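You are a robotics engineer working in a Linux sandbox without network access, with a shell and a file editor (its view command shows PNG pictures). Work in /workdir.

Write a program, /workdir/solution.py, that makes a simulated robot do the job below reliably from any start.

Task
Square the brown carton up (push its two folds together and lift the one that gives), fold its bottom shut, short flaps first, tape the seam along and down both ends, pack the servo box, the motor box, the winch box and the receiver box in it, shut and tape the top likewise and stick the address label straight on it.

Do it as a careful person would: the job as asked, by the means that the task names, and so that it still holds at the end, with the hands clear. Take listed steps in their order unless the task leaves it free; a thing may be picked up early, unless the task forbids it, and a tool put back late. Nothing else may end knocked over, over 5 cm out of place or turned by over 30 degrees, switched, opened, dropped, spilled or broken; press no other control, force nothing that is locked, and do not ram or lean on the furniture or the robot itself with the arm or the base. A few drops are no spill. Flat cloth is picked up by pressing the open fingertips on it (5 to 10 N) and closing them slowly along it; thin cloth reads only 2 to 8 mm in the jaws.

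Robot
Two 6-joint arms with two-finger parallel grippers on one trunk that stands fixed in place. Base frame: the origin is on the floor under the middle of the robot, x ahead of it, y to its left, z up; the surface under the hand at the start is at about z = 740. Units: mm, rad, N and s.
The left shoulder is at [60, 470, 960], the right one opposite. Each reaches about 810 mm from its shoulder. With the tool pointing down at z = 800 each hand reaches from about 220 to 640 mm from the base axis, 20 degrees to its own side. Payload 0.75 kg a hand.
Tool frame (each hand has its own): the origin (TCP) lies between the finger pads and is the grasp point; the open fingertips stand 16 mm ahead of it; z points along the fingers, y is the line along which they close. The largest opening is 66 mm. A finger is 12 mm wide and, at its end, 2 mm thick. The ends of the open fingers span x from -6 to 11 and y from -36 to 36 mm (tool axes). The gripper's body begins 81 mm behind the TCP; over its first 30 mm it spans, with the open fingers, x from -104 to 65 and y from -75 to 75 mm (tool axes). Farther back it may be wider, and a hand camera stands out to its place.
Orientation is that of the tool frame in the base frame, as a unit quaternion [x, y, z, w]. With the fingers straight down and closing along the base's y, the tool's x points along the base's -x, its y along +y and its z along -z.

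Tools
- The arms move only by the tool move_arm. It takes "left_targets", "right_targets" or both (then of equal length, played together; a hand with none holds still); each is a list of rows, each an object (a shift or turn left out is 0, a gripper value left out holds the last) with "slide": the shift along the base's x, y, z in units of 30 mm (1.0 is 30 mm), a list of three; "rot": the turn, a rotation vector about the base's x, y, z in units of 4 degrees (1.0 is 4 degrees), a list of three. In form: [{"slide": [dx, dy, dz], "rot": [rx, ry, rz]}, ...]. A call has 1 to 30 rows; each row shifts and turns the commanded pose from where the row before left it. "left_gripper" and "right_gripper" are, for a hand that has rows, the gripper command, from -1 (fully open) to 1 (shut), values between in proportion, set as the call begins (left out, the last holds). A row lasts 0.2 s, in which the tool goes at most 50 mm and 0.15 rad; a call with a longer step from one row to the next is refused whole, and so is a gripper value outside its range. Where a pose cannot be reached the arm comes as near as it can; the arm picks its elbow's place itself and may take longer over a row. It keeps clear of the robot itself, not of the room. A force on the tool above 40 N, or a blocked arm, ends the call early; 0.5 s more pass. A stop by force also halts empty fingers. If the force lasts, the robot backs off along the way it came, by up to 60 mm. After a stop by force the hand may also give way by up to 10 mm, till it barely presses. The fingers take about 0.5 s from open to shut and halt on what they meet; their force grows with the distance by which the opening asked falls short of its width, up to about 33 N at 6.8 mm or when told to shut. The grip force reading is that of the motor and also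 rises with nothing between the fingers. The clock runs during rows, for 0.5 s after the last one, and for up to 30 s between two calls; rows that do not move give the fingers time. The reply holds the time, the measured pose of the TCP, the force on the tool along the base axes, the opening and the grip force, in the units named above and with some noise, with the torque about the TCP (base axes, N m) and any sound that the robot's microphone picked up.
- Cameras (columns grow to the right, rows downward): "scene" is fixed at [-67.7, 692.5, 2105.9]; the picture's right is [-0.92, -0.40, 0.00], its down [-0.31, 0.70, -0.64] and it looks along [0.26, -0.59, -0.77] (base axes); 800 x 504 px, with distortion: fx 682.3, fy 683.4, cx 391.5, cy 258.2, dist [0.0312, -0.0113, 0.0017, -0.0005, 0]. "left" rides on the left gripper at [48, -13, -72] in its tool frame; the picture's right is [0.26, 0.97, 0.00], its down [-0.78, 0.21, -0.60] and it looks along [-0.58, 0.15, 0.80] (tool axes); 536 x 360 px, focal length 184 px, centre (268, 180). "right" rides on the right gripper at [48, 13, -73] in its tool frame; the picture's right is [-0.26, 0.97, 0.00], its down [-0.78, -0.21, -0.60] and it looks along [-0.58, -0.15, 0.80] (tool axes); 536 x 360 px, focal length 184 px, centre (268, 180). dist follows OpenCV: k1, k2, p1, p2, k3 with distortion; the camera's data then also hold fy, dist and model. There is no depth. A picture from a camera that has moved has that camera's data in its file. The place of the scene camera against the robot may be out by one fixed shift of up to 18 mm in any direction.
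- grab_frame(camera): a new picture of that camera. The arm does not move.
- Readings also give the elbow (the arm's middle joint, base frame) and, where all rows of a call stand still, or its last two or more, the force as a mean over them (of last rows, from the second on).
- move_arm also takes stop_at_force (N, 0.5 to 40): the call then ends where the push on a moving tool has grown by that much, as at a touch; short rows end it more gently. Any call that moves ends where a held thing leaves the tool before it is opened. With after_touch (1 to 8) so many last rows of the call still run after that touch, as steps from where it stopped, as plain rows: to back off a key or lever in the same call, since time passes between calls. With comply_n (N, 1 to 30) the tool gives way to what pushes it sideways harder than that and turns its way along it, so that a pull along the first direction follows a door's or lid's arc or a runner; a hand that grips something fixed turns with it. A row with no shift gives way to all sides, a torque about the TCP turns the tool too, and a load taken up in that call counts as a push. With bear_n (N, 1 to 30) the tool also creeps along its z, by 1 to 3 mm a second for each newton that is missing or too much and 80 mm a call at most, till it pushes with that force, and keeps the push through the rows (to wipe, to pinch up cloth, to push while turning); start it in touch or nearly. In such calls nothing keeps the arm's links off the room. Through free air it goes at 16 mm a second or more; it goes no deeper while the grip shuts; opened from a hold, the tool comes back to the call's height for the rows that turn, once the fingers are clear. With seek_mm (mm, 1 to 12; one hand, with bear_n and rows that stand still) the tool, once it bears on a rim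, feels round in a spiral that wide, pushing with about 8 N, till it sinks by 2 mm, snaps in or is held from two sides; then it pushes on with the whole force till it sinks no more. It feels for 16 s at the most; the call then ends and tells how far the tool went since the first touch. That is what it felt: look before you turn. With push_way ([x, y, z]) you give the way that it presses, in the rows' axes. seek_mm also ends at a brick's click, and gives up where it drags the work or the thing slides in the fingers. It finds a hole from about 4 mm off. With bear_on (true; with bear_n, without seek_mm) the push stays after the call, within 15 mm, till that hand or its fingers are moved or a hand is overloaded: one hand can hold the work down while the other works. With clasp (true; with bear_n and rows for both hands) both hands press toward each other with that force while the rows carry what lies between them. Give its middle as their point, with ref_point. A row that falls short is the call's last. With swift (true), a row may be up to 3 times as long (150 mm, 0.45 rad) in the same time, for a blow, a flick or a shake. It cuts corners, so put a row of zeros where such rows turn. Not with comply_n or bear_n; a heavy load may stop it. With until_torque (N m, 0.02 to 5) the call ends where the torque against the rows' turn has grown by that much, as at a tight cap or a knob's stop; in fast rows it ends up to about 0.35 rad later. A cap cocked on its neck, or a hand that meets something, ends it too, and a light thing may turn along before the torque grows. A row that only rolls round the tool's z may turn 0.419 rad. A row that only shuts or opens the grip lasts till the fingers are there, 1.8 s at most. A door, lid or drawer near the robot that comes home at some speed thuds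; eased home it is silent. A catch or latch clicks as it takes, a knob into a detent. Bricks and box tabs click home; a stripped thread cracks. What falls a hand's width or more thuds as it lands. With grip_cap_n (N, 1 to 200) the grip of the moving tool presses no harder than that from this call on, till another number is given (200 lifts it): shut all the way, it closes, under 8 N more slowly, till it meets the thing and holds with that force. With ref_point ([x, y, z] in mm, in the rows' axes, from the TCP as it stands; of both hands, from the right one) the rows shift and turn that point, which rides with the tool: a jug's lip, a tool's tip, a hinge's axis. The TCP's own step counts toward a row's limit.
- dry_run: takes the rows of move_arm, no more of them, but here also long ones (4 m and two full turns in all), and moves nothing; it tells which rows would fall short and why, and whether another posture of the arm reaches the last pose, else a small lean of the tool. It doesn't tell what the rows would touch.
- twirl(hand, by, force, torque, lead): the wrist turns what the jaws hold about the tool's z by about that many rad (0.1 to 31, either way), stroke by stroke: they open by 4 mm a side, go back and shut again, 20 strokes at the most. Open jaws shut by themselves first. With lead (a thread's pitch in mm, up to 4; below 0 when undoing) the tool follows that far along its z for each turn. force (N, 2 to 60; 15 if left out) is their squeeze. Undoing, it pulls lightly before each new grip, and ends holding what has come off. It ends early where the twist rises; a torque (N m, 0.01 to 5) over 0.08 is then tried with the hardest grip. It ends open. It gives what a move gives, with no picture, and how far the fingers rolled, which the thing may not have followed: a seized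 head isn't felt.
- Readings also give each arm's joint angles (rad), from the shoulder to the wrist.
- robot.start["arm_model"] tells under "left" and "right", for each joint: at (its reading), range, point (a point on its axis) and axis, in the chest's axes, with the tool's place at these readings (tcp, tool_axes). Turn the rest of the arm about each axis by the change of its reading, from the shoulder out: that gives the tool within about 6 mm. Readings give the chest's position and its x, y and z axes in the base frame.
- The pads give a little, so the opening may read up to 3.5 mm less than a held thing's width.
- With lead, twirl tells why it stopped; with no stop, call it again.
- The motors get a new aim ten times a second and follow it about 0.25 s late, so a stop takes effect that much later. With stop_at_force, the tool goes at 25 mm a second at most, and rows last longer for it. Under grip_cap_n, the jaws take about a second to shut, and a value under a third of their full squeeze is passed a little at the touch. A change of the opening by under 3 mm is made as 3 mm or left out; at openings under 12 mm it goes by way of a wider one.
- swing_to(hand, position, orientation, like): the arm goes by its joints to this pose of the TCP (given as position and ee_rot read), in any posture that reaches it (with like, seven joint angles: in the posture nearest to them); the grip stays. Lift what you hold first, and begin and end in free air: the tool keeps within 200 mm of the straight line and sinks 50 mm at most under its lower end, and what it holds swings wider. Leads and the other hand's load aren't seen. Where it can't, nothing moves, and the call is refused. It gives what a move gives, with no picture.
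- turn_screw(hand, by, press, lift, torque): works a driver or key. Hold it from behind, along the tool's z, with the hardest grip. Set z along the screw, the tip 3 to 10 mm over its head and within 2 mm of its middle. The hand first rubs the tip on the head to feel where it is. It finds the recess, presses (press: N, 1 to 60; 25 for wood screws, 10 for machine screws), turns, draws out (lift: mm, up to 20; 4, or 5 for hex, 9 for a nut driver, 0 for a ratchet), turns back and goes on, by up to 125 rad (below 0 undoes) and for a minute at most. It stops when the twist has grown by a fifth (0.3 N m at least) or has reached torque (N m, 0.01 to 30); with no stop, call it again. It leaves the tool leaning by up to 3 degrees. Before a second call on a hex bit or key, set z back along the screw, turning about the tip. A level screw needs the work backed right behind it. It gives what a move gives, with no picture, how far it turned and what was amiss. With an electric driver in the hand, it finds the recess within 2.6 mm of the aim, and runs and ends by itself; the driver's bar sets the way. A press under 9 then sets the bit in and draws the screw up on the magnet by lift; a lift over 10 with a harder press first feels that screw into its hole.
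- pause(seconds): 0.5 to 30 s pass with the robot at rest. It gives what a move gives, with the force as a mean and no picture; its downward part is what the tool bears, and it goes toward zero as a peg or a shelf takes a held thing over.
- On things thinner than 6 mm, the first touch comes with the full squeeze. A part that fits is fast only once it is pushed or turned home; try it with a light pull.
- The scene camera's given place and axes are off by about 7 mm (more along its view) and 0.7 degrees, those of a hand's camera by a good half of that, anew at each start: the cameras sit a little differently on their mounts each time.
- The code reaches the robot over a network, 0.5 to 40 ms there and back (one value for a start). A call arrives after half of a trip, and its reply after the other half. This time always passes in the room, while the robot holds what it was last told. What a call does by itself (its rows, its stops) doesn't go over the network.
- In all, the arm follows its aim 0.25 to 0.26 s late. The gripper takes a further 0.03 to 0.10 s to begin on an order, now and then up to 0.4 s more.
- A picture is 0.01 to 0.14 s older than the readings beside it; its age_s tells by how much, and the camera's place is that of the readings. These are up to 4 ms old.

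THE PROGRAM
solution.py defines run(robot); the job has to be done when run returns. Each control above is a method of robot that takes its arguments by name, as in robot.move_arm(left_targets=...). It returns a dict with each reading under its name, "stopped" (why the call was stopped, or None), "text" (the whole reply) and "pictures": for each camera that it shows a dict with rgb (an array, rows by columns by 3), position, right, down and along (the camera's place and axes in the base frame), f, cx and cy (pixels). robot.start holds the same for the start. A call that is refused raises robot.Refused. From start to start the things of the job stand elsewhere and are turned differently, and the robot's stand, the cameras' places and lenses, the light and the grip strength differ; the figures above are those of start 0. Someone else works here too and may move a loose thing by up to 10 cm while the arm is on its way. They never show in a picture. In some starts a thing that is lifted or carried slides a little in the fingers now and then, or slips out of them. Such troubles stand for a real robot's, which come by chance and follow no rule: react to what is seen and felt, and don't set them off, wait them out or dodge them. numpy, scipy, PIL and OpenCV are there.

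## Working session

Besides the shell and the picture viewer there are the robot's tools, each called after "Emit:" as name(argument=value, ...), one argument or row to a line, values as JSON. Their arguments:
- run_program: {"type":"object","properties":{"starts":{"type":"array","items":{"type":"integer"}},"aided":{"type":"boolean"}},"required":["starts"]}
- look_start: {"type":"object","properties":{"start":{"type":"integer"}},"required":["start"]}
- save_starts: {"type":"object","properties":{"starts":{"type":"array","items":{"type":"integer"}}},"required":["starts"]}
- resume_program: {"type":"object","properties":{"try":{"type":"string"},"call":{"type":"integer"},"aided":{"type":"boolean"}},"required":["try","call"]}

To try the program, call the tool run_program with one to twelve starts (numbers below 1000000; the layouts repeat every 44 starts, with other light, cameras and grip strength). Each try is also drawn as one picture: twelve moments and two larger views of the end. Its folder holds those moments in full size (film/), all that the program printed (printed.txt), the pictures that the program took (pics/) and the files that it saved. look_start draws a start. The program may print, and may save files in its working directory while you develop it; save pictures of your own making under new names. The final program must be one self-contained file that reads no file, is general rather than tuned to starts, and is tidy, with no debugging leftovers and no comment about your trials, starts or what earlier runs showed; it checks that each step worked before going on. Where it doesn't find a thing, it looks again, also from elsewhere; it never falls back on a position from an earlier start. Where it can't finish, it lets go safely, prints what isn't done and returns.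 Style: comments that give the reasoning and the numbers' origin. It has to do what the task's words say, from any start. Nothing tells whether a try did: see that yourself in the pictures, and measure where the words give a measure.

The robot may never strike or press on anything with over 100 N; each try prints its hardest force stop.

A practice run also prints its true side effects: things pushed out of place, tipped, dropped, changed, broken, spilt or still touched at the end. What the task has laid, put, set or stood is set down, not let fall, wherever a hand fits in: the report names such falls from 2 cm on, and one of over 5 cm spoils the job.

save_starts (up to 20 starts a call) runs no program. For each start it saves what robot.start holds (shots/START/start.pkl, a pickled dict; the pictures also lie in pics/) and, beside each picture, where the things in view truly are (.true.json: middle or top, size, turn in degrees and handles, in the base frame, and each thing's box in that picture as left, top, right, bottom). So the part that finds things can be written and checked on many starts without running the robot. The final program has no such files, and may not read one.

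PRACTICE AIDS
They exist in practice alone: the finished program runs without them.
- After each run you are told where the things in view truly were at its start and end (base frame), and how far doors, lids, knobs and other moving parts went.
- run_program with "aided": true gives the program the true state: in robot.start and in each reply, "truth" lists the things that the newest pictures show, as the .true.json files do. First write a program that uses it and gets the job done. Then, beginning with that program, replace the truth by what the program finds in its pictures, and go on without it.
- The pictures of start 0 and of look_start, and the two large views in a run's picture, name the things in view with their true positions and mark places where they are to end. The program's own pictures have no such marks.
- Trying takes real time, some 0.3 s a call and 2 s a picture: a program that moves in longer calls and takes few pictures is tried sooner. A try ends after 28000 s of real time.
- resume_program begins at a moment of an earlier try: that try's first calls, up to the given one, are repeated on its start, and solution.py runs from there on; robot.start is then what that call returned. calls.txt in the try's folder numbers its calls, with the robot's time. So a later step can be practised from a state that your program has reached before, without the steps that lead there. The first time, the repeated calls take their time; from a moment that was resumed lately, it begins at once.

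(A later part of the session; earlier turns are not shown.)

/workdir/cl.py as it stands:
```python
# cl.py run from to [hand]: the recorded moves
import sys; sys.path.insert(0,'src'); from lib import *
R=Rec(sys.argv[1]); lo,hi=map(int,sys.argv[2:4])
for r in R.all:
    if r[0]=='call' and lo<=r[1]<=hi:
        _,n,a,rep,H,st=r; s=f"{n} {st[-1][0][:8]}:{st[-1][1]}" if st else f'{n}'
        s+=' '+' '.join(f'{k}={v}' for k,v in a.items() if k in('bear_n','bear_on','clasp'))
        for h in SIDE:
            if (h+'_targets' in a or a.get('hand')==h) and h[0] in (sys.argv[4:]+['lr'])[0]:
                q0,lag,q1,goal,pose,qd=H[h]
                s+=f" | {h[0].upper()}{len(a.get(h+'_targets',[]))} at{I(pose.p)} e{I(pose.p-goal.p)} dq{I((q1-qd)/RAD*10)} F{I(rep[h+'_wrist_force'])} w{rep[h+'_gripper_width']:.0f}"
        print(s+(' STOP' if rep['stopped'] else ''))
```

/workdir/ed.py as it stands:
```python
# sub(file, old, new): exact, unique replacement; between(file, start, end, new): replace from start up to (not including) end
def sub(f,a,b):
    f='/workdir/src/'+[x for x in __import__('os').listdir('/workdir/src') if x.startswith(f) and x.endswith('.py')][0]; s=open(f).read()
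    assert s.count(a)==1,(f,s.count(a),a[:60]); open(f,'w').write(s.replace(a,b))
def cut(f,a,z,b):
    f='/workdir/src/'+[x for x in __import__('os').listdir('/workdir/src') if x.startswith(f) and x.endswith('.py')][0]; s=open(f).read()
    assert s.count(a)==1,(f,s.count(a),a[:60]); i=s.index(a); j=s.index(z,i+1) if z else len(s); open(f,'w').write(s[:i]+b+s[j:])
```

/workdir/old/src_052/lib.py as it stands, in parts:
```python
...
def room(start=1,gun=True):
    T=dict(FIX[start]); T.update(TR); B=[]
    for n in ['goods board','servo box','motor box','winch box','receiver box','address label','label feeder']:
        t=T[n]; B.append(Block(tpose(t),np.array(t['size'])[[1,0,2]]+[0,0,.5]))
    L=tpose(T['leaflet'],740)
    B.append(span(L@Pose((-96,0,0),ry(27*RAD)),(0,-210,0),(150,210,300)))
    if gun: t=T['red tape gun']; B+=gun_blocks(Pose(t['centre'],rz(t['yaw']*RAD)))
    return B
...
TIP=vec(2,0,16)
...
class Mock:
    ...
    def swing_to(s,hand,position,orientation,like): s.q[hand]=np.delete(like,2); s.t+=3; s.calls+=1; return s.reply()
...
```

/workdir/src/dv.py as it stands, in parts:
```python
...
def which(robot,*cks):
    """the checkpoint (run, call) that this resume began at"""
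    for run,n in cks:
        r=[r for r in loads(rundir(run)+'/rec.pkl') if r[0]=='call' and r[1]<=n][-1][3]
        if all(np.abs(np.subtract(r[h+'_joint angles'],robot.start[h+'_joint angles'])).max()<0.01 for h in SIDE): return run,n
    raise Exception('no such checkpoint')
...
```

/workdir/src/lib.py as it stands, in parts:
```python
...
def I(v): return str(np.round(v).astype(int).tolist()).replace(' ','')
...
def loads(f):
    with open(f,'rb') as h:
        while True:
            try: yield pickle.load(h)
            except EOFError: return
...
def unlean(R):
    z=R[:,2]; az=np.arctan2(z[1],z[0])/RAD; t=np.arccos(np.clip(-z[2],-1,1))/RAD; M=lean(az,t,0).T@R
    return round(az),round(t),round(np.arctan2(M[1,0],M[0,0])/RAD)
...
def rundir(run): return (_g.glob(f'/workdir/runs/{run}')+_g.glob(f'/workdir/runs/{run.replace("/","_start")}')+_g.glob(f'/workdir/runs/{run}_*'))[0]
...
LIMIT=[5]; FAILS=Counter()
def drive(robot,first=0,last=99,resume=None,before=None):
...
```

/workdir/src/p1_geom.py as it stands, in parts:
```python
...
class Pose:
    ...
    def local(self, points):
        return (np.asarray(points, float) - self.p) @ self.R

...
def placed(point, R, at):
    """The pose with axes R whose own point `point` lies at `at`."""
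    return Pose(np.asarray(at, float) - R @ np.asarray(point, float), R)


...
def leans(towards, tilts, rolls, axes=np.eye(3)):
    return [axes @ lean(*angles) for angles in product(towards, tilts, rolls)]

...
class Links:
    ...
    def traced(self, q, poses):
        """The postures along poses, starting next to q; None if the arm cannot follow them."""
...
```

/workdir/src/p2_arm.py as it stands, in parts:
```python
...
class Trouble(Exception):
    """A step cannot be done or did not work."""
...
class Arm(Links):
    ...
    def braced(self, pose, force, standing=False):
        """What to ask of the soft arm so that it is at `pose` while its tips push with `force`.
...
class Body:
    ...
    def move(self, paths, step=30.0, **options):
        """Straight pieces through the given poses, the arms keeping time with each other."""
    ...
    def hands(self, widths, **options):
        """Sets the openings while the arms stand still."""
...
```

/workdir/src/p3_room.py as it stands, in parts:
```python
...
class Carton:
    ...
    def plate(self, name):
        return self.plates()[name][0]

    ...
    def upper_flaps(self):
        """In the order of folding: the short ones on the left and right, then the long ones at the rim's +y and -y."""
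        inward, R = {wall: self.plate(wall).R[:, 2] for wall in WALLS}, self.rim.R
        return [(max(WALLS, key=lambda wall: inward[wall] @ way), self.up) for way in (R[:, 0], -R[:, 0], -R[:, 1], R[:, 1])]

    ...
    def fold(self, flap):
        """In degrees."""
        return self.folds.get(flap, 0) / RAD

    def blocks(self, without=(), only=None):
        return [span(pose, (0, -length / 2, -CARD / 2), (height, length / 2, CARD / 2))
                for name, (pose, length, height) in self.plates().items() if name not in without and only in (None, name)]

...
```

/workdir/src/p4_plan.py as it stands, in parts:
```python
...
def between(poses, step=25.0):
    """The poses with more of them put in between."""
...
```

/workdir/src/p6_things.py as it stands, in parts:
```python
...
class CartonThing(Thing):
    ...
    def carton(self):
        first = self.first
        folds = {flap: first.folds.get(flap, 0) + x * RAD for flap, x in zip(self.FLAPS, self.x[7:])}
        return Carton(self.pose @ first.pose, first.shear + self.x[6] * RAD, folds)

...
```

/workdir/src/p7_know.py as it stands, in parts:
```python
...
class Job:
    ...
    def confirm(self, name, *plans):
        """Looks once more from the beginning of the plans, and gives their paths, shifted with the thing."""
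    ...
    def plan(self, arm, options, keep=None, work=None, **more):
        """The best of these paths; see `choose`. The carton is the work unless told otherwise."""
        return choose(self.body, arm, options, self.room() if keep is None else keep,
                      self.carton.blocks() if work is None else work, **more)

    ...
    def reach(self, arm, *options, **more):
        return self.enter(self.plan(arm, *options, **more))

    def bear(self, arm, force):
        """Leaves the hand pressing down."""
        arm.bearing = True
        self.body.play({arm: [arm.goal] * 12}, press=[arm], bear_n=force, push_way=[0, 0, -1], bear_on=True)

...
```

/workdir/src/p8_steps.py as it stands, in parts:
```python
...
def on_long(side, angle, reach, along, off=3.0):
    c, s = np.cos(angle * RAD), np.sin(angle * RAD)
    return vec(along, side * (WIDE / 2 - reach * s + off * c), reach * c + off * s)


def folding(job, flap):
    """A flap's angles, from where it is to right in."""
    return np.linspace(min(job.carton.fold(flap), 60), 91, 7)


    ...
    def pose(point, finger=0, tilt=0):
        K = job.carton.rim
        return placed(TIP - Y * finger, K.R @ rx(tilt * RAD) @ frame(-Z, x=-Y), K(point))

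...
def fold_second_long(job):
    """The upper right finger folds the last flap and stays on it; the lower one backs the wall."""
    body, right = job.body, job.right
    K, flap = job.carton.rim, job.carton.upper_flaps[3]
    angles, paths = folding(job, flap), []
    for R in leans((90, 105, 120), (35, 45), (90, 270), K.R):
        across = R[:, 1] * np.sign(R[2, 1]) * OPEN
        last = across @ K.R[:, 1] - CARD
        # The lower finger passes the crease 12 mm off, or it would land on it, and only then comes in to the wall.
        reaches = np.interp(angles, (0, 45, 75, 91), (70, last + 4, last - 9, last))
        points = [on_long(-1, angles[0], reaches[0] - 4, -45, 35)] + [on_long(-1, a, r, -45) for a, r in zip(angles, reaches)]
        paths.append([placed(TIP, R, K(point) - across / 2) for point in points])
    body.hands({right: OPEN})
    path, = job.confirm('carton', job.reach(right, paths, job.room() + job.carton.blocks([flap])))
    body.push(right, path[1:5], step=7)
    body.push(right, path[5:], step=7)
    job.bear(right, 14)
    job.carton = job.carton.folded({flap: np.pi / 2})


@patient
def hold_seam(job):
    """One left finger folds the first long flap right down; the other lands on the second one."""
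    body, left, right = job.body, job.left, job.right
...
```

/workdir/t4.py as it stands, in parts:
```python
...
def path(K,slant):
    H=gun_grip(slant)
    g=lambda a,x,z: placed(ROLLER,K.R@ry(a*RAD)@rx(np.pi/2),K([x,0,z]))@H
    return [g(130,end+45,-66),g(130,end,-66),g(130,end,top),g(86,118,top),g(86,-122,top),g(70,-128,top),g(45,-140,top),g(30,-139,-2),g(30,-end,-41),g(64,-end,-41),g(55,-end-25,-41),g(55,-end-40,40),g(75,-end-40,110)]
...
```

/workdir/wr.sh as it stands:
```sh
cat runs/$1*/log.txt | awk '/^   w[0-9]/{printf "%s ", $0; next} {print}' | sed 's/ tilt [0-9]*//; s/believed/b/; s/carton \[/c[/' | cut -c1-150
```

```bash
cd /workdir; bash wr.sh 116 | grep -v "line \[6\(02\|10\|33\|47\|48\)\]" | cut -c1-120
```

```text
209 t346 take_gun
     right room 0 (25, 13, -161) slack 172 q5 -0.7
  215 track gun slr 234/90%/1.3 [526,-550,769] y7 | err[0,1,0] y-0
  224 track gun sr 168/79%/2.3 [520,-578,972] y-37 held[49,-17,-9][0,8,1] | err[0,2,0] y-1
  229 track carton slr 198/80%/1.7 b[425,-149,876] y56 W88 fb76 lb88 bb87 rb86 | err[-1,2,-1] y0 W-1 fb=90
  229 track gun slr 180/78%/2.2 [661,-308,935] y145 held[48,-18,-9][-1,8,1] | err[2,-1,2] y-0
229 t378 run_tape
   w26.5 F [17,5,-10] line [605] 241 b [109,-2,-18] 143 true [136,-6,-71] 126 side 1 c[2,-1,1] 0
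   w27.3 F [18,6,-11] line [605] 244 b [104,0,-18] 144 true [137,-4,-77] 124 side 1 c[2,-1,1] 0
   w27.8 F [6,-1,-12] line [605] 247 b [102,2,8] 143 true [137,-1,-55] 122 side 0 c[2,-1,1] 0
   >>248 heard: rip
   w28.1 F [5,1,-12] line [605] 250 b [100,0,41] 144 true [135,-2,-21] 123 side 1 c[2,-1,1] -0
   w23.4 F [-12,-7,-3] line [607] 253 b [133,1,19] 127 true [143,6,-8] 120 side 3 c[2,-1,1] 0
   w22.9 F [0,1,0] line [607] 256 b [144,0,2] 125 true [151,3,-22] 119 side 4 c[2,-1,1] 0
   w22.9 F [2,0,0] line [607] 259 b [143,0,-3] 126 true [148,2,-26] 121 side 3 c[2,-1,1] 0
   w22.1 F [13,9,-7] line [607] 262 b [138,1,20] 117 true [136,6,5] 115 side 5 c[2,-1,1] 0
   w21.8 F [13,8,-7] line [607] 265 b [139,0,26] 116 true [138,4,10] 114 side 5 c[2,-1,1] 0
  283 track carton slr 219/68%/1.7! b[426,-150,876] y56 W88 fb75 lb88 bb84 rb86 | err[0,2,-1] y-0 W-1 fb=90
  283 track gun slr 156/78%/2.5 [549,-226,1088] y4 held[59,-18,-6][-1,5,1] | err[0,0,2] y-3
   w21.8 F [0,1,-3] line [612] 286 b [106,-1,18] 86 true [104,4,14] 87 side 7 c[1,-1,1] -0
   w21.8 F [1,0,-4] line [612] 289 b [105,-2,18] 86 true [104,4,15] 86 side 6 c[1,-1,1] -0
   w21.8 F [0,-2,5] line [614] 292 b [102,2,17] 87 true [100,6,14] 87 side 8 c[1,-1,1] 0
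   w21.8 F [7,7,5] line [614] 295 b [69,-2,18] 85 true [66,2,14] 85 side 8 c[1,-1,1] 0
   w21.8 F [2,0,-10] line [616] 298 b [67,-6,18] 86 true [67,3,15] 86 side 7 c[1,-1,1] 0
  310 track carton slr 220/69%/1.6! b[425,-150,876] y56 W88 fb74 lb88 bb82 rb86 | err[-1,2,-1] y0 W-1 fb=90 bb=90
  310 track gun slr 165/75%/2.5 [550,-226,1094] y16 held[59,-18,-1][-1,0,1] | err[0,0,3] y-3
   >>311 heard: rip
   w21.8 F [1,0,-6] line [612] 313 b [102,1,17] 87 true [101,2,14] 86 side 1 c[2,-1,1] 0
   w21.8 F [1,1,-8] line [612] 316 b [104,-1,17] 86 true [101,2,14] 86 side 0 c[2,-1,1] 0
   w21.8 F [7,7,-6] line [612] 319 b [107,-1,17] 86 true [106,0,14] 85 side -1 c[2,-1,1] -0
   w21.8 F [9,11,-4] line [612] 322 b [107,-2,18] 86 true [104,-1,13] 86 side -0 c[2,-1,1] -0
   w21.8 F [-2,-2,-9] line [612] 325 b [104,-1,20] 86 true [102,-1,17] 86 side 0 c[2,-1,1] -0
   w21.8 F [1,0,7] line [614] 328 b [103,4,17] 86 true [101,0,13] 86 side 3 c[2,-1,1] -0
   >>329 heard: rip
   w21.8 F [8,6,6] line [614] 331 b [66,0,18] 85 true [62,-6,14] 85 side 5 c[2,-1,1] -0
   >>332 heard: rip
   w21.8 F [6,7,6] line [620] 334 b [21,1,17] 85 true [19,-7,14] 85 side 6 c[2,-1,1] -0
   >>335 heard: rip
   w21.8 F [6,6,8] line [620] 337 b [-19,1,17] 85 true [-24,-7,14] 85 side 6 c[2,-1,1] -0
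   >>338 heard: rip
   >>346 heard: rip
   w21.8 F [4,7,8] line [626] 348 b [-67,1,17] 85 true [-69,-8,14] 85 side 5 c[1,0,1] 0
   >>349 heard: rip
   w21.8 F [3,7,8] line [626] 351 b [-115,2,18] 85 true [-117,-7,14] 85 side 5 c[1,0,1] 0
   w21.8 F [-1,-2,-10] line [630] 354 b [-117,3,14] 85 true [-119,-7,15] 85 side 6 c[1,0,1] -0
   w21.8 F [2,-10,-6] line [631] 357 b [-131,0,26] 71 true [-133,0,27] 70 side -0 c[1,0,1] -0
   w21.8 F [1,0,2] line [631] 360 b [-128,1,22] 70 true [-129,1,23] 69 side -0 c[1,0,1] -0
  363 track carton slr 173/88%/2.2 b[427,-149,876] y57 W88 fb76 lb88 bb89 rb86 | err[1,1,-1] y1 W-1 fb=90
  363 track gun slr 174/72%/2.4! [316,-77,1102] y-37 held[60,-17,-3][-1,1,1] | err[-2,-1,2] y-3
   w22.6 F [-9,10,-10] line [635] 384 b [-130,0,-10] 35 true [-135,2,-21] 38 side 3 c[-1,-1,1] 0
   >>385 heard: rip
   w27.6 F [-2,-3,-3] line [638] 387 b [-100,0,35] 18 true [-136,1,-22] 37 side 4 c[0,-1,1] 0
   w27.8 F [-6,1,3] line [642] 390 b [-100,2,25] 17 true [-134,1,-34] 36 side 5 c[0,-1,1] 0
   >>391 heard: rip
   w27.8 F [-4,2,3] line [642] 393 b [-100,-1,8] 17 true [-136,-2,-53] 37 side 5 c[0,-1,1] 1
   >>394 heard: snap
   w28.1 F [-9,8,-10] line [645] 396 b [-88,0,-5] 29 true [-138,-1,-58] 49 side 3 c[0,-1,1] 0
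418 t505 put_gun_back
  420 track gun sr 139/76%/2.7 [289,-55,1178] y-20 held[70,-10,-2][-1,0,7] | err[1,-3,1] y-7
     right room 0 (70, 72, -81) slack 162 q5 -1.6
  427 track gun slr 145/79%/2.7 [531,-590,981] y-40 held[64,-12,-20][0,15,6] | err[0,2,-2] y0
     right room 0 (71, 75, -75) slack 160 q5 -1.7
433 t534 check_tape
  436 track carton l 87/90%/1.9 b[427,-148,876] y57 W88 fb90 lb90 bb90 rb90 | err[0,2,-1] y1 W-1 
  438 track carton l 73/95%/1.9 b[427,-150,876] y56 W88 fb90 lb90 bb90 rb90 | err[0,1,-1] y-0 W-1 
  441 track carton r 103/97%/1.9 b[425,-151,876] y57 W88 fb90 lb90 bb90 rb90 | err[-2,0,-1] y0 W-0 
  445 track carton r 126/89%/1.8 b[428,-152,876] y55 W88 fb90 lb90 bb90 rb90 | err[1,-1,-1] y-1 W-1 
sealed {'bottom'}
DONE 5 min cpu 15
```

```bash
cd /workdir
cat > solution.py <<'E'
import sys; sys.path.insert(0,'/workdir/src')
import lib
from lib import *
def before(job):
    PEEK.add('fold_second_long'); PEEK_ROWS[0]=2; PEEK_CAMS[:]=['scene','left','right']
    lib.fold_second_long(job)
def run(robot):
    LIMIT[0]=1; drive(robot,0,0,resume=which(robot,('112/9',667)),before=before)
E
```

```text
(no output)
```

Emit:
resume_program(
  try="112_start9",
  call=667,
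  aided=true,
)

```text
start 9: the program ran to its end; ended at 1023 s after 115 calls; force stops 0; side effects: none; picture: runs/117_start9/film.png
truly, at the start (base frame, mm): servo box middle [343.0, 157.0, 765.0], turned -90.0 degrees; brown carton inside top [400.0, -148.0, 828.0], turned -90.0 degrees; motor box middle [343.0, 57.0, 769.0], turned -90.0 degrees; winch box middle [437.0, 157.0, 767.0], turned -90.0 degrees; receiver box middle [437.0, 57.0, 761.0], turned -90.0 degrees; address label middle [569.0, 82.0, 815.0], turned -90.0 degrees; goods board middle [390.0, 107.0, 744.0], turned -90.0 degrees; brown carton left bottom flap middle [355.0, -113.0, 749.0], turned to 0.0 degrees (shut 90.0, open 0.0); brown carton left wall middle [445.0, -113.0, 749.0], turned to 2.0 degrees (shut 90.0, open 0.0); label feeder middle [595.0, 82.0, 777.0], turned -90.0 degrees; brown carton front bottom flap middle [351.0, -148.0, 742.0], turned to 0.0 degrees (shut 90.0, open 0.0); brown carton left top flap middle [535.0, -113.0, 749.0], turned to 0.0 degrees (shut 90.0, open 0.0); brown carton front top flap middle [539.0, -148.0, 742.0], turned to 0.0 degrees (shut 90.0, open 0.0); brown carton back bottom flap middle [351.0, -318.0, 752.0], turned to 0.0 degrees (shut 90.0, open 0.0); brown carton right bottom flap middle [355.0, -353.0, 745.0], turned to -0.0 degrees (shut 90.0, open 0.0); brown carton back wall middle [445.0, -318.0, 752.0], turned to 178.0 degrees (shut 90.0, open 0.0)
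truly, at the end (base frame, mm): brown carton middle [423.0, -67.0, 792.0], turned -23.0 degrees; winch box middle [446.0, -170.0, 797.0], turned 157.0 degrees; address label middle [569.0, 82.0, 815.0], turned -90.0 degrees; red tape gun middle [476.0, -548.0, 769.0], turned 11.0 degrees; brown carton back top flap middle [359.0, -225.0, 886.0], turned to 3.6 degrees (shut 90.0, open 0.0); brown carton back wall middle [358.0, -228.0, 793.0], turned to 90.9 degrees (shut 90.0, open 0.0); brown carton right top flap middle [463.0, -179.0, 843.0], turned to 85.0 degrees (shut 90.0, open 0.0)
truly, parts that move: brown carton left bottom flap turns from 90 (shut) to 0 (open) degrees: 0 at the start, -38.4 to 95 on the way, 89.7 at the end; brown carton left wall turns from 90 (shut) to 0 (open) degrees: 2 at the start, 2 to 135 on the way, 89.1 at the end; brown carton front bottom flap turns from 90 (shut) to 0 (open) degrees: 0 at the start, -0.5 to 90.3 on the way, 89.9 at the end; brown carton left top flap turns from 90 (shut) to 0 (open) degrees: 0 at the start, 0 to 89 on the way, 87.2 at the end; brown carton front top flap turns from 90 (shut) to 0 (open) degrees: 0 at the start, -15.5 to 68.9 on the way, 37.2 at the end; brown carton back bottom flap turns from 90 (shut) to 0 (open) degrees: 0 at the start, -15.2 to 90.3 on the way, 89.9 at the end; brown carton right bottom flap turns from 90 (shut) to 0 (open) degrees: -0 at the start, -0.9 to 106.4 on the way, 89.7 at the end; brown carton back wall turns from 90 (shut) to 0 (open) degrees: 178 at the start, 45 to 178 on the way, 90.9 at the end
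DONE
```

```bash
cd /workdir; cat runs/117*/log.txt | cut -c1-150; python cl.py 117/9 667 760 r | grep -v ":40[12]" | cut -c1-130
```

```text
667 t962 fold_second_long
     peek 668 t[388,-167,793] y50 W89 ft63 lt89 rt88 
  681 track carton slr 334/82%/1.9 t[389,-167,794] y50 W89 ft62 lt91 rt101 | err[-3,-3,2] y0 W-0 rt=88
     peek 682 t[388,-167,793] y50 W89 ft64 lt89 rt88 
     peek 686 t[388,-167,793] y50 W89 ft64 lt89 rt88 
     peek 690 t[388,-167,793] y50 W89 ft64 lt89 bt7 rt88 
     peek 694 t[393,-164,793] y51 W89 ft64 lt89 bt12 rt88 
     peek 698 t[398,-160,793] y52 W89 ft65 lt89 bt13 rt88 
     peek 702 t[405,-155,793] y54 W89 ft66 lt89 bt14 rt88 
     peek 706 t[407,-153,793] y55 W89 ft66 lt89 bt14 rt88 
     peek 710 t[410,-151,793] y56 W89 ft66 lt89 bt17 rt88 
     peek 714 t[413,-148,793] y56 W89 ft67 lt89 bt10 rt88 
     peek 718 t[419,-143,793] y57 W89 ft67 lt89 bt6 rt88 
     peek 722 t[421,-141,793] y58 W89 ft68 lt89 bt6 rt88 
     peek 726 t[422,-140,793] y58 W89 ft68 lt89 bt6 rt88 
     peek 730 t[423,-138,793] y58 W89 ft68 lt89 bt6 rt88 
     peek 734 t[423,-138,793] y58 W89 ft69 lt89 bt6 rt88 
     peek 738 t[423,-138,793] y58 W89 ft69 lt89 bt6 rt88 
     peek 742 t[424,-137,793] y58 W89 ft69 lt89 bt6 rt88 
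DONE 1 min cpu 3
682 fold_sec:403  | R2 at[284,-252,896] e[-2,-1,-4] dq[0,3,4,2,-3,-3] F[-7,-4,3] w66
686 fold_sec:403  | R2 at[293,-243,896] e[-1,-1,-4] dq[1,3,5,6,-5,-4] F[-7,-4,2] w66
690 fold_sec:403  | R2 at[299,-235,892] e[-2,-2,-4] dq[-2,3,7,7,-2,-11] F[-9,-7,2] w66
694 fold_sec:403  | R2 at[304,-228,884] e[-3,-2,-5] dq[-2,4,6,4,0,-11] F[-11,-10,4] w66
698 fold_sec:403  | R2 at[307,-225,875] e[-3,-3,-4] dq[-3,3,5,-3,1,-8] F[-12,-11,4] w65
702 fold_sec:403  | R2 at[310,-222,864] e[-2,-3,-5] dq[-4,4,6,1,1,-13] F[-10,-11,7] w65
706 fold_sec:403  | R1 at[312,-221,859] e[-2,-3,-3] dq[-4,1,5,-3,2,-10] F[-12,-13,8] w65
710 fold_sec:404  | R2 at[313,-219,853] e[-1,-2,2] dq[-4,-5,4,2,3,-14] F[-5,-10,14] w66
714 fold_sec:404  | R2 at[313,-221,841] e[-1,-3,-1] dq[-4,-1,4,-2,0,-9] F[-4,-8,11] w66
718 fold_sec:404  | R2 at[317,-218,832] e[-3,-7,-3] dq[-10,-2,9,-6,2,-9] F[-17,-22,12] w64
722 fold_sec:405 bear_n=14 bear_on=True | R2 at[319,-216,832] e[0,-6,-4] dq[-9,2,8,7,0,-22] F[-15,-23,18] w65
726 fold_sec:405 bear_n=14 bear_on=True | R2 at[321,-215,832] e[1,-5,-3] dq[-6,2,8,18,-2,-41] F[-12,-18,10] w64
730 fold_sec:405 bear_n=14 bear_on=True | R2 at[323,-214,831] e[3,-4,-4] dq[-9,9,8,41,3,-66] F[-12,-22,19] w65
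734 fold_sec:405 bear_n=14 bear_on=True | R2 at[323,-214,831] e[3,-4,-5] dq[-10,12,8,44,7,-69] F[-15,-22,17] w65
738 fold_sec:405 bear_n=14 bear_on=True | R2 at[323,-214,831] e[3,-4,-5] dq[-10,12,8,44,7,-69] F[-14,-22,18] w65
742 fold_sec:405 bear_n=14 bear_on=True | R2 at[323,-214,830] e[3,-4,-5] dq[-10,12,8,45,7,-73] F[-15,-22,20] w65
746  | R2 at[322,-217,831] e[-1,-3,-22] dq[-4,43,4,52,2,-76] F[5,-2,-11] w64
747  | R1 at[321,-215,866] e[-2,-1,0] dq[1,-5,7,7,-3,2] F[-3,-6,-6] w65
748  | R2 at[323,-224,887] e[5,4,8] dq[4,-7,-9,-1,-1,5] F[8,4,-6] w66
749  | R2 at[316,-241,896] e[0,0,5] dq[-1,-8,0,-1,3,3] F[8,6,-4] w66
750  | R2 at[313,-254,918] e[0,0,5] dq[-2,-8,-2,-4,5,7] F[-1,1,-8] w66
751  | R2 at[313,-254,935] e[0,0,5] dq[-2,-9,1,3,2,-5] F[0,0,-8] w66
752  | R2 at[313,-254,953] e[0,0,5] dq[0,-8,-3,-7,5,6] F[0,0,-8] w66
753  | R2 at[313,-253,977] e[0,1,3] dq[1,-3,-3,1,3,-2] F[0,1,-7] w66
754  | R1 at[312,-254,976] e[-1,0,3] dq[1,-4,-2,-2,3,2] F[2,1,4] w66
755 
756 
757 
758 
759 
760 
```

```bash
cd /workdir; cat > t40.py <<'E'
import sys,glob; sys.path.insert(0,'src')
from lib import *
for pat in sys.argv[1:]:
  for d in sorted(glob.glob(f'runs/{pat}_*')):
    A=list(loads(d+'/rec.pkl'))
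    for i,r in enumerate(A):
        if r[0]=='ck' and r[2]=='fold_second_long':
            job=pickle.loads(r[3]); K=job.carton.rim; f1,f2=job.carton.upper_flaps[2:]
            calls=[x for x in A[i:i+60] if x[0]=='call' and any(n=='fold_second_long' for n,l in x[5])]
            nxt=[x for x in A[i+1:] if x[0]=='ck'][:1]
            if not nxt or not calls: continue
            after=pickle.loads(nxt[0][3]).carton
            rep=calls[0][3]; end=calls[-1][3]; P=job.carton.plate(f1)
            l0=calls[0][4]['left'][4]; l1=calls[-1][4]['left'][4]
            print(d[5:],r[1],job.carton.up[0],'w',rep['left_gripper_width'],end['left_gripper_width'],'sq',rep['left_gripper_force'],'f1 %.0f f2 %.0f'%(job.carton.fold(f1),job.carton.fold(f2)),'tip',I(P.local(job.left.pose(TIP))),'z',I(10*P.R.T@job.left.pose.R[:,2]),'Lmove',I(K.R.T@(l1.p-l0.p)),'slid',I(K.R.T@(after.middle-job.carton.middle)),'%.0f'%(job.carton.swing_to(after.yaw)/RAD),'f2 %.0f'%after.fold(f2),unlean(K.R.T@calls[-1][4]['right'][4].R))
E
python t40.py 101 102 104 112 2>&1 | cut -c1-190
```

```text
104_start1 200 b w 2.6 2.6 sq 32.7 f1 63 f2 -1 tip [60,100,0] z [-6,-8,-1] Lmove [3,8,-2] slid [1,11,0] 2 f2 91 (104, 37, 89)
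104_start4 200 b w 2.7 2.5 sq 32.6 f1 62 f2 -3 tip [60,100,2] z [-6,-8,-1] Lmove [2,7,-2] slid [5,15,0] 4 f2 90 (119, 47, 88)
104_start5 217 b w 2.6 2.5 sq 32.7 f1 63 f2 -1 tip [63,98,0] z [-2,-10,0] Lmove [5,8,-2] slid [5,12,0] 1 f2 90 (103, 37, 89)
104_start5 607 t w 2.7 2.3 sq 33.2 f1 51 f2 -2 tip [69,96,0] z [2,-10,0] Lmove [3,6,-4] slid [4,13,0] 2 f2 91 (119, 46, 88)
104_start7 182 b w 2.9 2.6 sq 21.5 f1 63 f2 -3 tip [63,96,1] z [-6,-8,0] Lmove [2,8,-2] slid [0,9,0] 4 f2 90 (103, 37, 89)
112_start10 219 b w 2.6 2.4 sq 32.8 f1 63 f2 -2 tip [65,99,0] z [-2,-10,0] Lmove [5,10,-2] slid [4,13,0] 2 f2 91 (104, 37, 89)
112_start10 394 b w 2.4 2.4 sq 32.7 f1 66 f2 51 tip [59,97,0] z [-4,-9,0] Lmove [2,5,-1] slid [4,7,0] 1 f2 90 (119, 47, -91)
112_start10 553 b w 2.4 2.4 sq 33.2 f1 65 f2 51 tip [59,96,1] z [-4,-9,0] Lmove [3,8,-2] slid [3,12,0] 1 f2 91 (119, 47, -92)
112_start10 723 b w 2.4 2.4 sq 32.4 f1 65 f2 52 tip [66,95,1] z [-2,-10,0] Lmove [3,6,-1] slid [-2,9,0] 1 f2 90 (119, 46, -91)
112_start10 878 b w 2.4 2.4 sq 33.2 f1 65 f2 50 tip [59,96,1] z [-4,-9,0] Lmove [3,9,-1] slid [2,14,0] 1 f2 91 (119, 47, -90)
112_start10 1033 b w 2.4 2.4 sq 33.1 f1 65 f2 49 tip [60,99,1] z [-4,-9,0] Lmove [4,9,-2] slid [5,12,0] 1 f2 90 (118, 47, -92)
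112_start10 1194 b w 2.4 2.4 sq 32.9 f1 64 f2 52 tip [64,95,1] z [-2,-10,0] Lmove [3,8,-2] slid [3,10,0] 0 f2 90 (119, 47, -91)
112_start12 194 b w 2.8 2.5 sq 29.4 f1 63 f2 -3 tip [59,104,0] z [-6,-8,0] Lmove [3,7,-2] slid [1,11,0] 3 f2 90 (104, 37, 88)
112_start12 814 t w 2.8 2.5 sq 30.0 f1 64 f2 -3 tip [62,94,1] z [-4,-9,0] Lmove [5,26,-6] slid [8,56,0] 10 f2 2 (119, 45, 88)
112_start12 869 t w 2.5 2.5 sq 30.2 f1 67 f2 1 tip [59,97,1] z [-4,-9,0] Lmove [0,2,-2] slid [0,6,0] 1 f2 79 (119, 46, 89)
112_start8 192 b w 2.7 2.7 sq 33.0 f1 64 f2 -2 tip [68,93,1] z [-2,-10,0] Lmove [2,6,-1] slid [2,7,0] 2 f2 91 (105, 37, 89)
112_start8 663 t w 2.7 2.3 sq 32.8 f1 63 f2 1 tip [63,93,1] z [-4,-9,0] Lmove [4,13,-1] slid [4,22,0] 4 f2 93 (118, 37, 89)
112_start9 193 b w 3.0 2.8 sq 21.9 f1 62 f2 -1 tip [61,99,2] z [-6,-8,-1] Lmove [2,9,-3] slid [1,11,0] 3 f2 90 (104, 37, 89)
112_start9 667 t w 2.9 2.8 sq 22.2 f1 62 f2 4 tip [61,95,4] z [-4,-9,0] Lmove [7,29,-6] slid [4,55,0] 11 f2 2 (119, 45, 88)
112_start9 726 t w 2.8 2.8 sq 21.8 f1 66 f2 -0 tip [60,98,1] z [-4,-9,0] Lmove [1,4,-1] slid [-1,8,0] 1 f2 92 (119, 46, 89)
```

```bash
cd /workdir; cat > t41.py <<'E'
import sys,glob; sys.path.insert(0,'src')
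from lib import *
for run,n in (('112/9',667),('112/12',814),('112/8',663),('104/5',607),('112/10',394),('112/10',219),('104/4',200)):
    job=pickle.loads([r for r in loads(rundir(run)+'/rec.pkl') if r[0]=='ck' and r[1]==n][0][3]); right=job.right; right.width=66
    K, flap = job.carton.rim, job.carton.upper_flaps[3]; angles=folding(job,flap); s=f'{run}@{n}'
    for tilt in (22,30,38,45):
        s+=f' | {tilt}:'
        for b in (75,90,105,120):
            paths=[]
            for R in leans((b,), (tilt,), (90, 270), K.R):
                across = R[:, 1] * np.sign(R[2, 1]) * OPEN
                last = across @ K.R[:, 1] - CARD
                reaches = np.interp(angles, (0, 45, 75, 91), (70, last + 4, last - 9, last))
                points = [on_long(-1, angles[0], reaches[0] - 4, -45, 35)] + [on_long(-1, a, r, -45) for a, r in zip(angles, reaches)]
                paths.append([placed(TIP, R, K(point) - across / 2) for point in points])
            try:
                p=job.plan(right,paths,job.room() + job.carton.blocks([flap])); tr=right.traced(p.posture,between(p.path)); s+=f' {p.room:.0f}/{min(abs(q[4]) for q in tr):.1f}'
            except Trouble: s+=' -'
    print(s)
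E
python t41.py
```

```text
112/9@667 | 22: 12/0.4 15/0.4 12/0.5 8/0.6 | 30: 15/0.3 15/0.2 15/0.3 11/0.5 | 38: 15/0.2 - 15/0.3 13/0.5 | 45: 15/0.3 15/0.1 15/0.4 15/0.6
112/12@814 | 22: 12/0.4 15/0.4 12/0.4 8/0.6 | 30: 15/0.3 15/0.2 15/0.3 11/0.5 | 38: 14/0.3 - 14/0.3 13/0.5 | 45: 13/0.3 12/0.0 12/0.4 13/0.6
112/8@663 | 22: 12/0.5 13/0.4 12/0.5 8/0.6 | 30: 13/0.3 12/0.2 12/0.3 11/0.5 | 38: 12/0.2 11/0.1 11/0.3 11/0.5 | 45: 10/0.3 10/0.1 10/0.4 10/0.6
104/5@607 | 22: 12/0.4 15/0.3 12/0.4 8/0.5 | 30: 15/0.2 15/0.1 15/0.3 11/0.5 | 38: 15/0.3 - 15/0.3 13/0.5 | 45: 0/0.4 - 15/0.4 15/0.6
112/10@394 | 22: 12/0.7 15/0.7 12/0.7 8/0.8 | 30: 15/0.5 15/0.5 15/0.6 11/0.7 | 38: 15/0.3 15/0.3 15/0.5 13/0.7 | 45: 15/0.3 15/0.1 15/0.4 15/0.7
112/10@219 | 22: 12/0.7 15/0.7 12/0.7 8/0.8 | 30: 15/0.5 15/0.5 15/0.6 11/0.7 | 38: 15/0.4 15/0.3 15/0.4 13/0.7 | 45: 15/0.3 15/0.1 15/0.4 15/0.7
104/4@200 | 22: 7/0.7 15/0.7 12/0.7 8/0.8 | 30: 12/0.6 15/0.5 15/0.5 11/0.6 | 38: 15/0.4 15/0.3 15/0.3 13/0.6 | 45: 15/0.4 15/0.1 15/0.3 15/0.6
```

```bash
cd /workdir; cat > /tmp/e.py <<'E'
from ed import *
cut('p8','''    """The upper right finger folds the last flap''','''    job.bear(right, 14)''','''    """The upper right finger folds the last flap and stays on it; the lower one backs the wall.

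    The push moves the carton, by which the finger would come ever lower on the flap and push ever
    harder. So it stays high as long as it can, and the left hand pushes back.
    """
    body, left, right = job.body, job.left, job.right
    K, flap = job.carton.rim, job.carton.upper_flaps[3]
    angles, paths = folding(job, flap), []
    for R in leans((90, 105, 120), (26, 32), (90, 270), K.R):
        across = R[:, 1] * np.sign(R[2, 1]) * OPEN
        last = across @ K.R[:, 1] - CARD
        # The lower finger passes the crease 12 mm off, or it would land on it, and only then comes in to the wall.
        reaches = np.interp(angles, (0, 30, 45, 60, 75, 91), (73, 71, last + 13, last - 3, last - 9, last))
        points = [on_long(-1, angles[0], reaches[0] - 4, -45, 35)] + [on_long(-1, a, r, -45) for a, r in zip(angles, reaches)]
        paths.append([placed(TIP, R, K(point) - across / 2) for point in points])
    body.hands({right: OPEN})
    path, = job.confirm('carton', job.reach(right, paths, job.room() + job.carton.blocks([flap])))
    holds = [left.braced(left.goal, -K.R[:, 1] * np.interp(a - angles[0], (0, 15, 50, 85), (0, 5, 5, 0)) * np.cos(angles[0] * RAD)) for a in angles]
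    for part in (slice(4), slice(4, None)):
        if body.move({left: holds[part], right: path[1:][part]}, press=body.arms, step=7):
            raise Trouble('the hands were stopped at the last flap')
''')
E
python /tmp/e.py; sed -n '/^def fold_second_long/,/^@patient/p' src/p8_steps.py | tail -9
cat > solution.py <<'E'
import sys; sys.path.insert(0,'/workdir/src')
import lib
from lib import *
def before(job):
    PEEK.add('fold_second_long'); PEEK_ROWS[0]=3; PEEK_CAMS[:]=['scene','left','right']
    lib.fold_second_long(job)
def run(robot):
    LIMIT[0]=1; drive(robot,0,0,resume=which(robot,('112/9',667)),before=before)
E
```

```text
    holds = [left.braced(left.goal, -K.R[:, 1] * np.interp(a - angles[0], (0, 15, 50, 85), (0, 5, 5, 0)) * np.cos(angles[0] * RAD)) for a in angles]
    for part in (slice(4), slice(4, None)):
        if body.move({left: holds[part], right: path[1:][part]}, press=body.arms, step=7):
            raise Trouble('the hands were stopped at the last flap')
    job.bear(right, 14)
    job.carton = job.carton.folded({flap: np.pi / 2})


@patient
```

Emit:
resume_program(
  try="112_start9",
  call=667,
  aided=true,
)

```text
start 9: the program ran to its end; ended at 1015 s after 87 calls; force stops 0; side effects: none; picture: runs/118_start9/film.png
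truly, at the start (base frame, mm): servo box middle [343.0, 157.0, 765.0], turned -90.0 degrees; brown carton inside top [400.0, -148.0, 828.0], turned -90.0 degrees; motor box middle [343.0, 57.0, 769.0], turned -90.0 degrees; winch box middle [437.0, 157.0, 767.0], turned -90.0 degrees; receiver box middle [437.0, 57.0, 761.0], turned -90.0 degrees; address label middle [569.0, 82.0, 815.0], turned -90.0 degrees; goods board middle [390.0, 107.0, 744.0], turned -90.0 degrees; brown carton left bottom flap middle [355.0, -113.0, 749.0], turned to 0.0 degrees (shut 90.0, open 0.0); brown carton left wall middle [445.0, -113.0, 749.0], turned to 2.0 degrees (shut 90.0, open 0.0); label feeder middle [595.0, 82.0, 777.0], turned -90.0 degrees; brown carton front bottom flap middle [351.0, -148.0, 742.0], turned to 0.0 degrees (shut 90.0, open 0.0); brown carton left top flap middle [535.0, -113.0, 749.0], turned to 0.0 degrees (shut 90.0, open 0.0); brown carton front top flap middle [539.0, -148.0, 742.0], turned to 0.0 degrees (shut 90.0, open 0.0); brown carton back bottom flap middle [351.0, -318.0, 752.0], turned to 0.0 degrees (shut 90.0, open 0.0); brown carton right bottom flap middle [355.0, -353.0, 745.0], turned to -0.0 degrees (shut 90.0, open 0.0); brown carton back wall middle [445.0, -318.0, 752.0], turned to 178.0 degrees (shut 90.0, open 0.0)
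truly, at the end (base frame, mm): brown carton middle [418.0, -80.0, 792.0], turned -31.0 degrees; address label middle [569.0, 82.0, 815.0], turned -90.0 degrees; red tape gun middle [476.0, -548.0, 769.0], turned 11.0 degrees; brown carton back top flap middle [348.0, -204.0, 873.0], turned to 47.0 degrees (shut 90.0, open 0.0); brown carton back wall middle [332.0, -231.0, 792.0], turned to 90.9 degrees (shut 90.0, open 0.0); brown carton right top flap middle [442.0, -196.0, 841.0], turned to 87.8 degrees (shut 90.0, open 0.0); brown carton right wall middle [480.0, -218.0, 792.0], turned to 89.1 degrees (shut 90.0, open 0.0)
truly, parts that move: brown carton left bottom flap turns from 90 (shut) to 0 (open) degrees: 0 at the start, 0 to 89.7 on the way, 89.7 at the end; brown carton left wall turns from 90 (shut) to 0 (open) degrees: 2 at the start, 2 to 89.1 on the way, 89.1 at the end; brown carton front bottom flap turns from 90 (shut) to 0 (open) degrees: 0 at the start, 0 to 89.9 on the way, 89.9 at the end; brown carton left top flap turns from 90 (shut) to 0 (open) degrees: 0 at the start, 0 to 89.4 on the way, 87.2 at the end; brown carton front top flap turns from 90 (shut) to 0 (open) degrees: 0 at the start, 0 to 66.6 on the way, 37.1 at the end; brown carton back bottom flap turns from 90 (shut) to 0 (open) degrees: 0 at the start, 0 to 90 on the way, 90 at the end; brown carton right bottom flap turns from 90 (shut) to 0 (open) degrees: -0 at the start, -0 to 89.7 on the way, 89.7 at the end; brown carton back wall turns from 90 (shut) to 0 (open) degrees: 178 at the start, 90.9 to 178 on the way, 90.9 at the end
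DONE
```

```bash
cd /workdir; cat runs/118*/log.txt | cut -c1-150; python cl.py 118/9 667 760 | grep  "fold_sec" | tail -14 | cut -c1-190
```

```text
667 t962 fold_second_long
     peek 668 t[388,-167,793] y50 W89 ft63 lt89 rt88 
  681 track carton slr 294/86%/1.9 t[389,-167,794] y51 W89 ft62 lt92 rt101 | err[-3,-3,2] y0 W-0 rt=88
     peek 682 t[388,-167,793] y50 W89 ft67 lt89 rt88 
     peek 686 t[388,-166,793] y50 W89 ft66 lt89 bt9 rt88 
     peek 690 t[388,-166,793] y50 W89 ft66 lt89 bt22 rt88 
     peek 694 t[388,-166,793] y50 W89 ft66 lt89 bt34 rt88 
     peek 698 t[388,-166,793] y50 W89 ft66 lt89 bt42 rt88 
     peek 702 t[388,-166,793] y50 W89 ft66 lt89 bt53 rt88 
     peek 706 t[388,-166,793] y50 W89 ft66 lt89 bt69 rt89 
     peek 710 t[388,-166,793] y50 W89 ft66 lt89 bt81 rt89 
     peek 714 t[389,-165,792] y50 W89 ft66 lt89 bt85 rt90 
     peek 718 t[393,-162,793] y51 W89 ft66 lt89 bt84 rt90 
     peek 722 t[393,-162,792] y51 W89 ft66 lt89 bt85 rt90 
     peek 726 t[393,-162,793] y51 W89 ft66 lt89 bt85 rt90 
DONE 1 min cpu 3
677 fold_sec:406  | R1 at[267,-261,914] e[-2,-1,-2] dq[0,-1,5,0,-3,2] F[-6,-4,-2] w66
678 fold_sec:406  | R1 at[270,-259,917] e[1,0,1] dq[0,-1,-2,-4,0,1] F[-6,-4,-4] w66
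682 fold_sec:409  | L3 at[319,-77,868] e[-4,-2,-2] dq[3,1,3,-5,-4,5] F[1,-11,1] w3 | R3 at[282,-245,918] e[2,1,1] dq[0,1,-2,0,-3,-1] F[-6,-6,1] w66
686 fold_sec:409  | L3 at[319,-76,869] e[-2,0,-2] dq[1,-1,3,2,-4,5] F[-1,2,0] w3 | R3 at[293,-231,917] e[1,0,1] dq[1,0,-2,-4,0,2] F[-8,-8,0] w66
690 fold_sec:409  | L3 at[319,-76,869] e[3,4,-3] dq[-4,-1,5,4,-2,5] F[0,8,1] w3 | R3 at[304,-218,913] e[1,0,2] dq[-1,-3,0,4,-1,-7] F[-9,-10,2] w66
694 fold_sec:409  | L3 at[319,-76,869] e[4,4,-3] dq[-4,0,4,4,1,5] F[2,13,3] w3 | R3 at[314,-207,905] e[2,2,5] dq[0,-6,-2,1,-3,-3] F[-8,-8,5] w66
698 fold_sec:409  | L2 at[319,-76,869] e[4,4,-3] dq[-4,0,3,5,-1,4] F[-2,13,2] w3 | R2 at[318,-202,896] e[3,2,6] dq[0,-7,-2,2,-3,-5] F[-7,-6,6] w66
702 fold_sec:409  | L3 at[319,-76,869] e[2,3,-3] dq[-2,0,3,6,-1,5] F[1,-2,0] w3 | R3 at[317,-202,878] e[4,3,7] dq[1,-7,-3,4,-6,-3] F[2,2,11] w66
706 fold_sec:409  | L3 at[319,-75,870] e[-2,0,-1] dq[2,-1,2,4,-2,7] F[1,-8,0] w3 | R3 at[321,-199,861] e[4,3,7] dq[-1,-7,-2,10,-7,-11] F[-4,-6,8] w66
710 fold_sec:409  | L2 at[319,-75,870] e[-3,-1,0] dq[3,-2,1,3,-2,8] F[-3,5,3] w3 | R2 at[324,-196,851] e[3,1,4] dq[-2,-5,-3,2,1,-5] F[-8,-10,7] w66
714 fold_sec:411 bear_n=14 bear_on=True | R3 at[325,-195,847] e[4,2,0] dq[-2,3,1,28,-15,-29] F[1,0,12] w66
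718 fold_sec:411 bear_n=14 bear_on=True | R3 at[328,-192,847] e[7,5,0] dq[-3,6,4,68,-33,-72] F[-2,-8,16] w66
722 fold_sec:411 bear_n=14 bear_on=True | R3 at[328,-192,846] e[7,5,-1] dq[-3,7,5,75,-35,-77] F[-4,-8,18] w66
726 fold_sec:411 bear_n=14 bear_on=True | R3 at[328,-192,846] e[8,5,-1] dq[-3,9,5,79,-37,-80] F[-3,-8,17] w66
```

```bash
cd /workdir; python lg.py 112/12 480 545 -a | cut -c1-150; python cl.py 112/12 497 516 | cut -c1-170;  python cl.py 104/4 385 394 | cut -c1-170; python lg.py 112/10 40 100 | cut -c1-150; python cl.py 112/10 58 70 | cut -c1-200
```

```text
##### 112_start12
 483 slr 370/91%/1.2 b[413,-159,876] y11 W88 fb90 lb90 bb90 rb90 | err[-1,1,-1] y0 W0
483 lay_down [436,-160]
 490 slr 376/94%/1.3 b[413,-158,876] y11 W88 fb90 lb90 bb90 rb90 | err[-1,3,-1] y0 W0
>>511 stopped in row 1 (left hand): the force on the tool passed its limit at 40 N (the readings are  L[-3,2,-1] R[-1,-1,0]
 521 slr 292/73%/1.8! l[457,-171,827] y-6 W88 fb90 lb90 bb90 rb90 | err[3,4,-1] y1 W0 rt=13
 521 hunt slr found l[455,-174,827] y-7 W89 fb90 lb90 bb90 rb90 | err[2,2,-1] y0 W1 rt=13
 521 slr 294/77%/1.8 l[458,-174,827] y-7 W88 fb90 lb90 bb90 rb90 | err[4,2,-1] y1 W0 rt=13
521 tip_up top [386,-308]
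 528 slr 244/89%/1.6 l[454,-175,827] y-7 W89 fb90 lb90 bb90 rb90 | err[0,0,-1] y0 W1 rt=13
 537 slr 323/96%/1.7 t[379,-305,794] y-96 W88 ft-5 rt12 | err[-1,2,2] y0 W1
== 537 stage 4
 538 servo s 39/97%/3.7 [332,160,765] y3 | err[-2,0,0] y-0
538 pack_box servo box
 545 servo sl 91/98%/1.7 [332,158,765] y3 | err[-1,-1,0] y-0
497 lay_down:759  | R11 at[354,-288,781] e[2,-4,-1] dq[-7,3,-3,-2,0,3] F[3,-6,2] w34
498 lay_down:759  | R1 at[351,-283,780] e[-1,1,-2] dq[3,2,1,3,-4,-4] F[8,-5,-11] w34
499 pinch_fl:163  | R3 at[351,-283,781] e[0,1,-1] dq[3,1,2,4,-4,-4] F[6,-4,-8] w2
500 lay_down:761  | L3 at[338,-82,945] e[1,0,-35] dq[0,17,47,49,-70,-58] F[-1,2,0] w0
501 lay_down:761  | L2 at[336,-81,962] e[-1,2,-18] dq[0,13,6,2,-1,-3] F[0,0,-6] w0
502 lay_down:761  | L1 at[337,-83,981] e[0,0,1] dq[0,0,-3,-2,4,1] F[0,0,-5] w0
503 lay_down:762  | L10 at[316,69,1071] e[-1,1,0] dq[1,-2,2,-3,3,6] F[8,-10,1] w0
504 lay_down:764  | R28 at[339,-261,920] e[5,2,8] dq[0,-9,0,17,4,-24] F[-4,1,14] w4
505 pin_down:648  | L7 at[417,-61,965] e[0,2,2] dq[-2,-7,10,6,-5,-8] F[-12,14,-2] w0
506 pin_down:648  | L1 at[418,-63,962] e[1,0,0] dq[0,2,-3,-3,3,2] F[-12,15,-3] w0
507 pin_down:648  | L4 at[420,-66,948] e[3,-3,14] dq[0,-5,-12,-3,4,2] F[3,1,12] w0
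508 pin_down:648  | L1 at[422,-66,947] e[4,-3,12] dq[-1,-5,-7,3,-7,1] F[8,-6,18] w0
509 pin_down:648  | L1 at[422,-66,947] e[4,-3,12] dq[-1,-5,-7,5,-7,-1] F[4,-2,18] w0
510 pin_down:648  | L1 at[422,-66,947] e[4,-3,12] dq[-1,-5,-7,4,-7,1] F[8,-8,22] w0
511 pin_down:648  | L1 at[419,-66,943] e[2,-2,8] dq[0,-3,-6,2,-3,0] F[-3,2,-1] w0 STOP
512 pin_down:649 bear_n=20 bear_on=True | L12 at[427,-71,933] e[8,-5,-10] dq[-3,0,43,61,-85,-67] F[5,-6,17] w0
513 lay_down:766  | R3 at[341,-263,919] e[7,-1,7] dq[-6,-5,-2,17,6,-14] F[1,-2,1] w15
514 lay_down:767  | R10 at[358,-314,916] e[-2,2,4] dq[3,-7,5,4,0,-4] F[-9,2,5] w16
515 lay_down:768  | L3 at[431,-74,934] e[1,-1,-35] dq[1,13,58,73,-84,-85] F[5,-7,0] w0
516 lay_down:768  | L2 at[428,-69,950] e[-1,4,-19] dq[-1,9,13,2,-3,-6] F[-1,0,-7] w0
385 pin_down:612  | L4 at[365,-28,948] e[4,-2,13] dq[-1,-9,-6,2,-3,5] F[4,1,13] w0
386 pin_down:612  | L1 at[365,-28,948] e[4,-2,13] dq[-3,-9,-4,8,-4,-6] F[9,-5,18] w0
387 pin_down:612  | L1 at[365,-28,948] e[4,-2,13] dq[-3,-9,-4,8,-4,-6] F[8,-2,23] w0
388 pin_down:612  | L1 at[365,-28,947] e[4,-2,12] dq[-3,-9,-3,8,-5,-2] F[13,-6,31] w0
389 pin_down:612  | L1 at[365,-28,947] e[5,-2,12] dq[-3,-9,-3,6,-5,1] F[5,3,31] w0
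390 pin_down:613 bear_n=20 bear_on=True | L12 at[357,-25,946] e[-4,1,12] dq[3,-9,-11,-15,23,20] F[1,5,26] w0
391 lay_down:730  | R3 at[311,-237,916] e[4,-1,4] dq[-5,-3,-3,7,5,-7] F[0,-1,0] w16 STOP
392 lay_down:731  | R10 at[339,-284,918] e[-2,2,6] dq[2,-10,9,7,2,-3] F[-12,0,5] w16
393 lay_down:732  | L3 at[352,-23,990] e[-1,-1,20] dq[2,-11,-20,-11,19,18] F[0,0,-7] w0
394 lay_down:732  | L1 at[352,-23,983] e[0,0,14] dq[1,-11,-8,-5,7,7] F[4,-6,4] w0
##### 112_start10
40 crack_carton 21 0
>>67 stopped in row 19 (right hand): the force on the tool passed its limit at 40 N (the readings ar L[-1,4,3] R[1,0,4]
72 crack_carton 23 -3; 94 open_carton
58 crack_ca:92 bear_n=4 | L8 at[356,-78,757] e[1,-6,0] dq[3,4,-2,-4,-19,1] F[-3,7,7] w0
62 crack_ca:96  | R4 at[321,-510,758] e[-5,1,-2] dq[1,3,5,-1,0,-1] F[0,0,5] w0
63 crack_ca:96  | R1 at[322,-510,759] e[-4,1,-2] dq[0,2,5,2,-2,-2] F[-3,1,-8] w0
64 crack_ca:96  | R1 at[326,-511,761] e[0,0,0] dq[1,1,-3,0,5,2] F[-2,-1,-7] w0
65 crack_ca:97 bear_n=4 | R8 at[333,-512,760] e[8,-1,-1] dq[0,-2,-1,-2,-19,2] F[3,0,4] w0
66 crack_ca:100  | L22 at[357,-76,756] e[13,9,-1] dq[-14,0,1,-6,3,4] F[0,16,15] w0 | R22 at[321,-498,798] e[-6,-19,-5] dq[-21,6,5,-34,-6,3] F[-5,-22,-5] w0
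67 crack_ca:102  | R24 at[327,-484,869] e[-6,-63,-20] dq[-94,14,25,-56,-33,-44] F[1,0,4] w0 STOP
68 crack_ca:103  | R19 at[326,-511,825] e[1,1,0] dq[-1,-2,2,6,-6,-8] F[-3,1,-7] w0
69 crack_ca:104  | L7 at[356,-12,832] e[12,11,-9] dq[-14,5,7,-7,-5,1] F[7,-12,-6] w0
```

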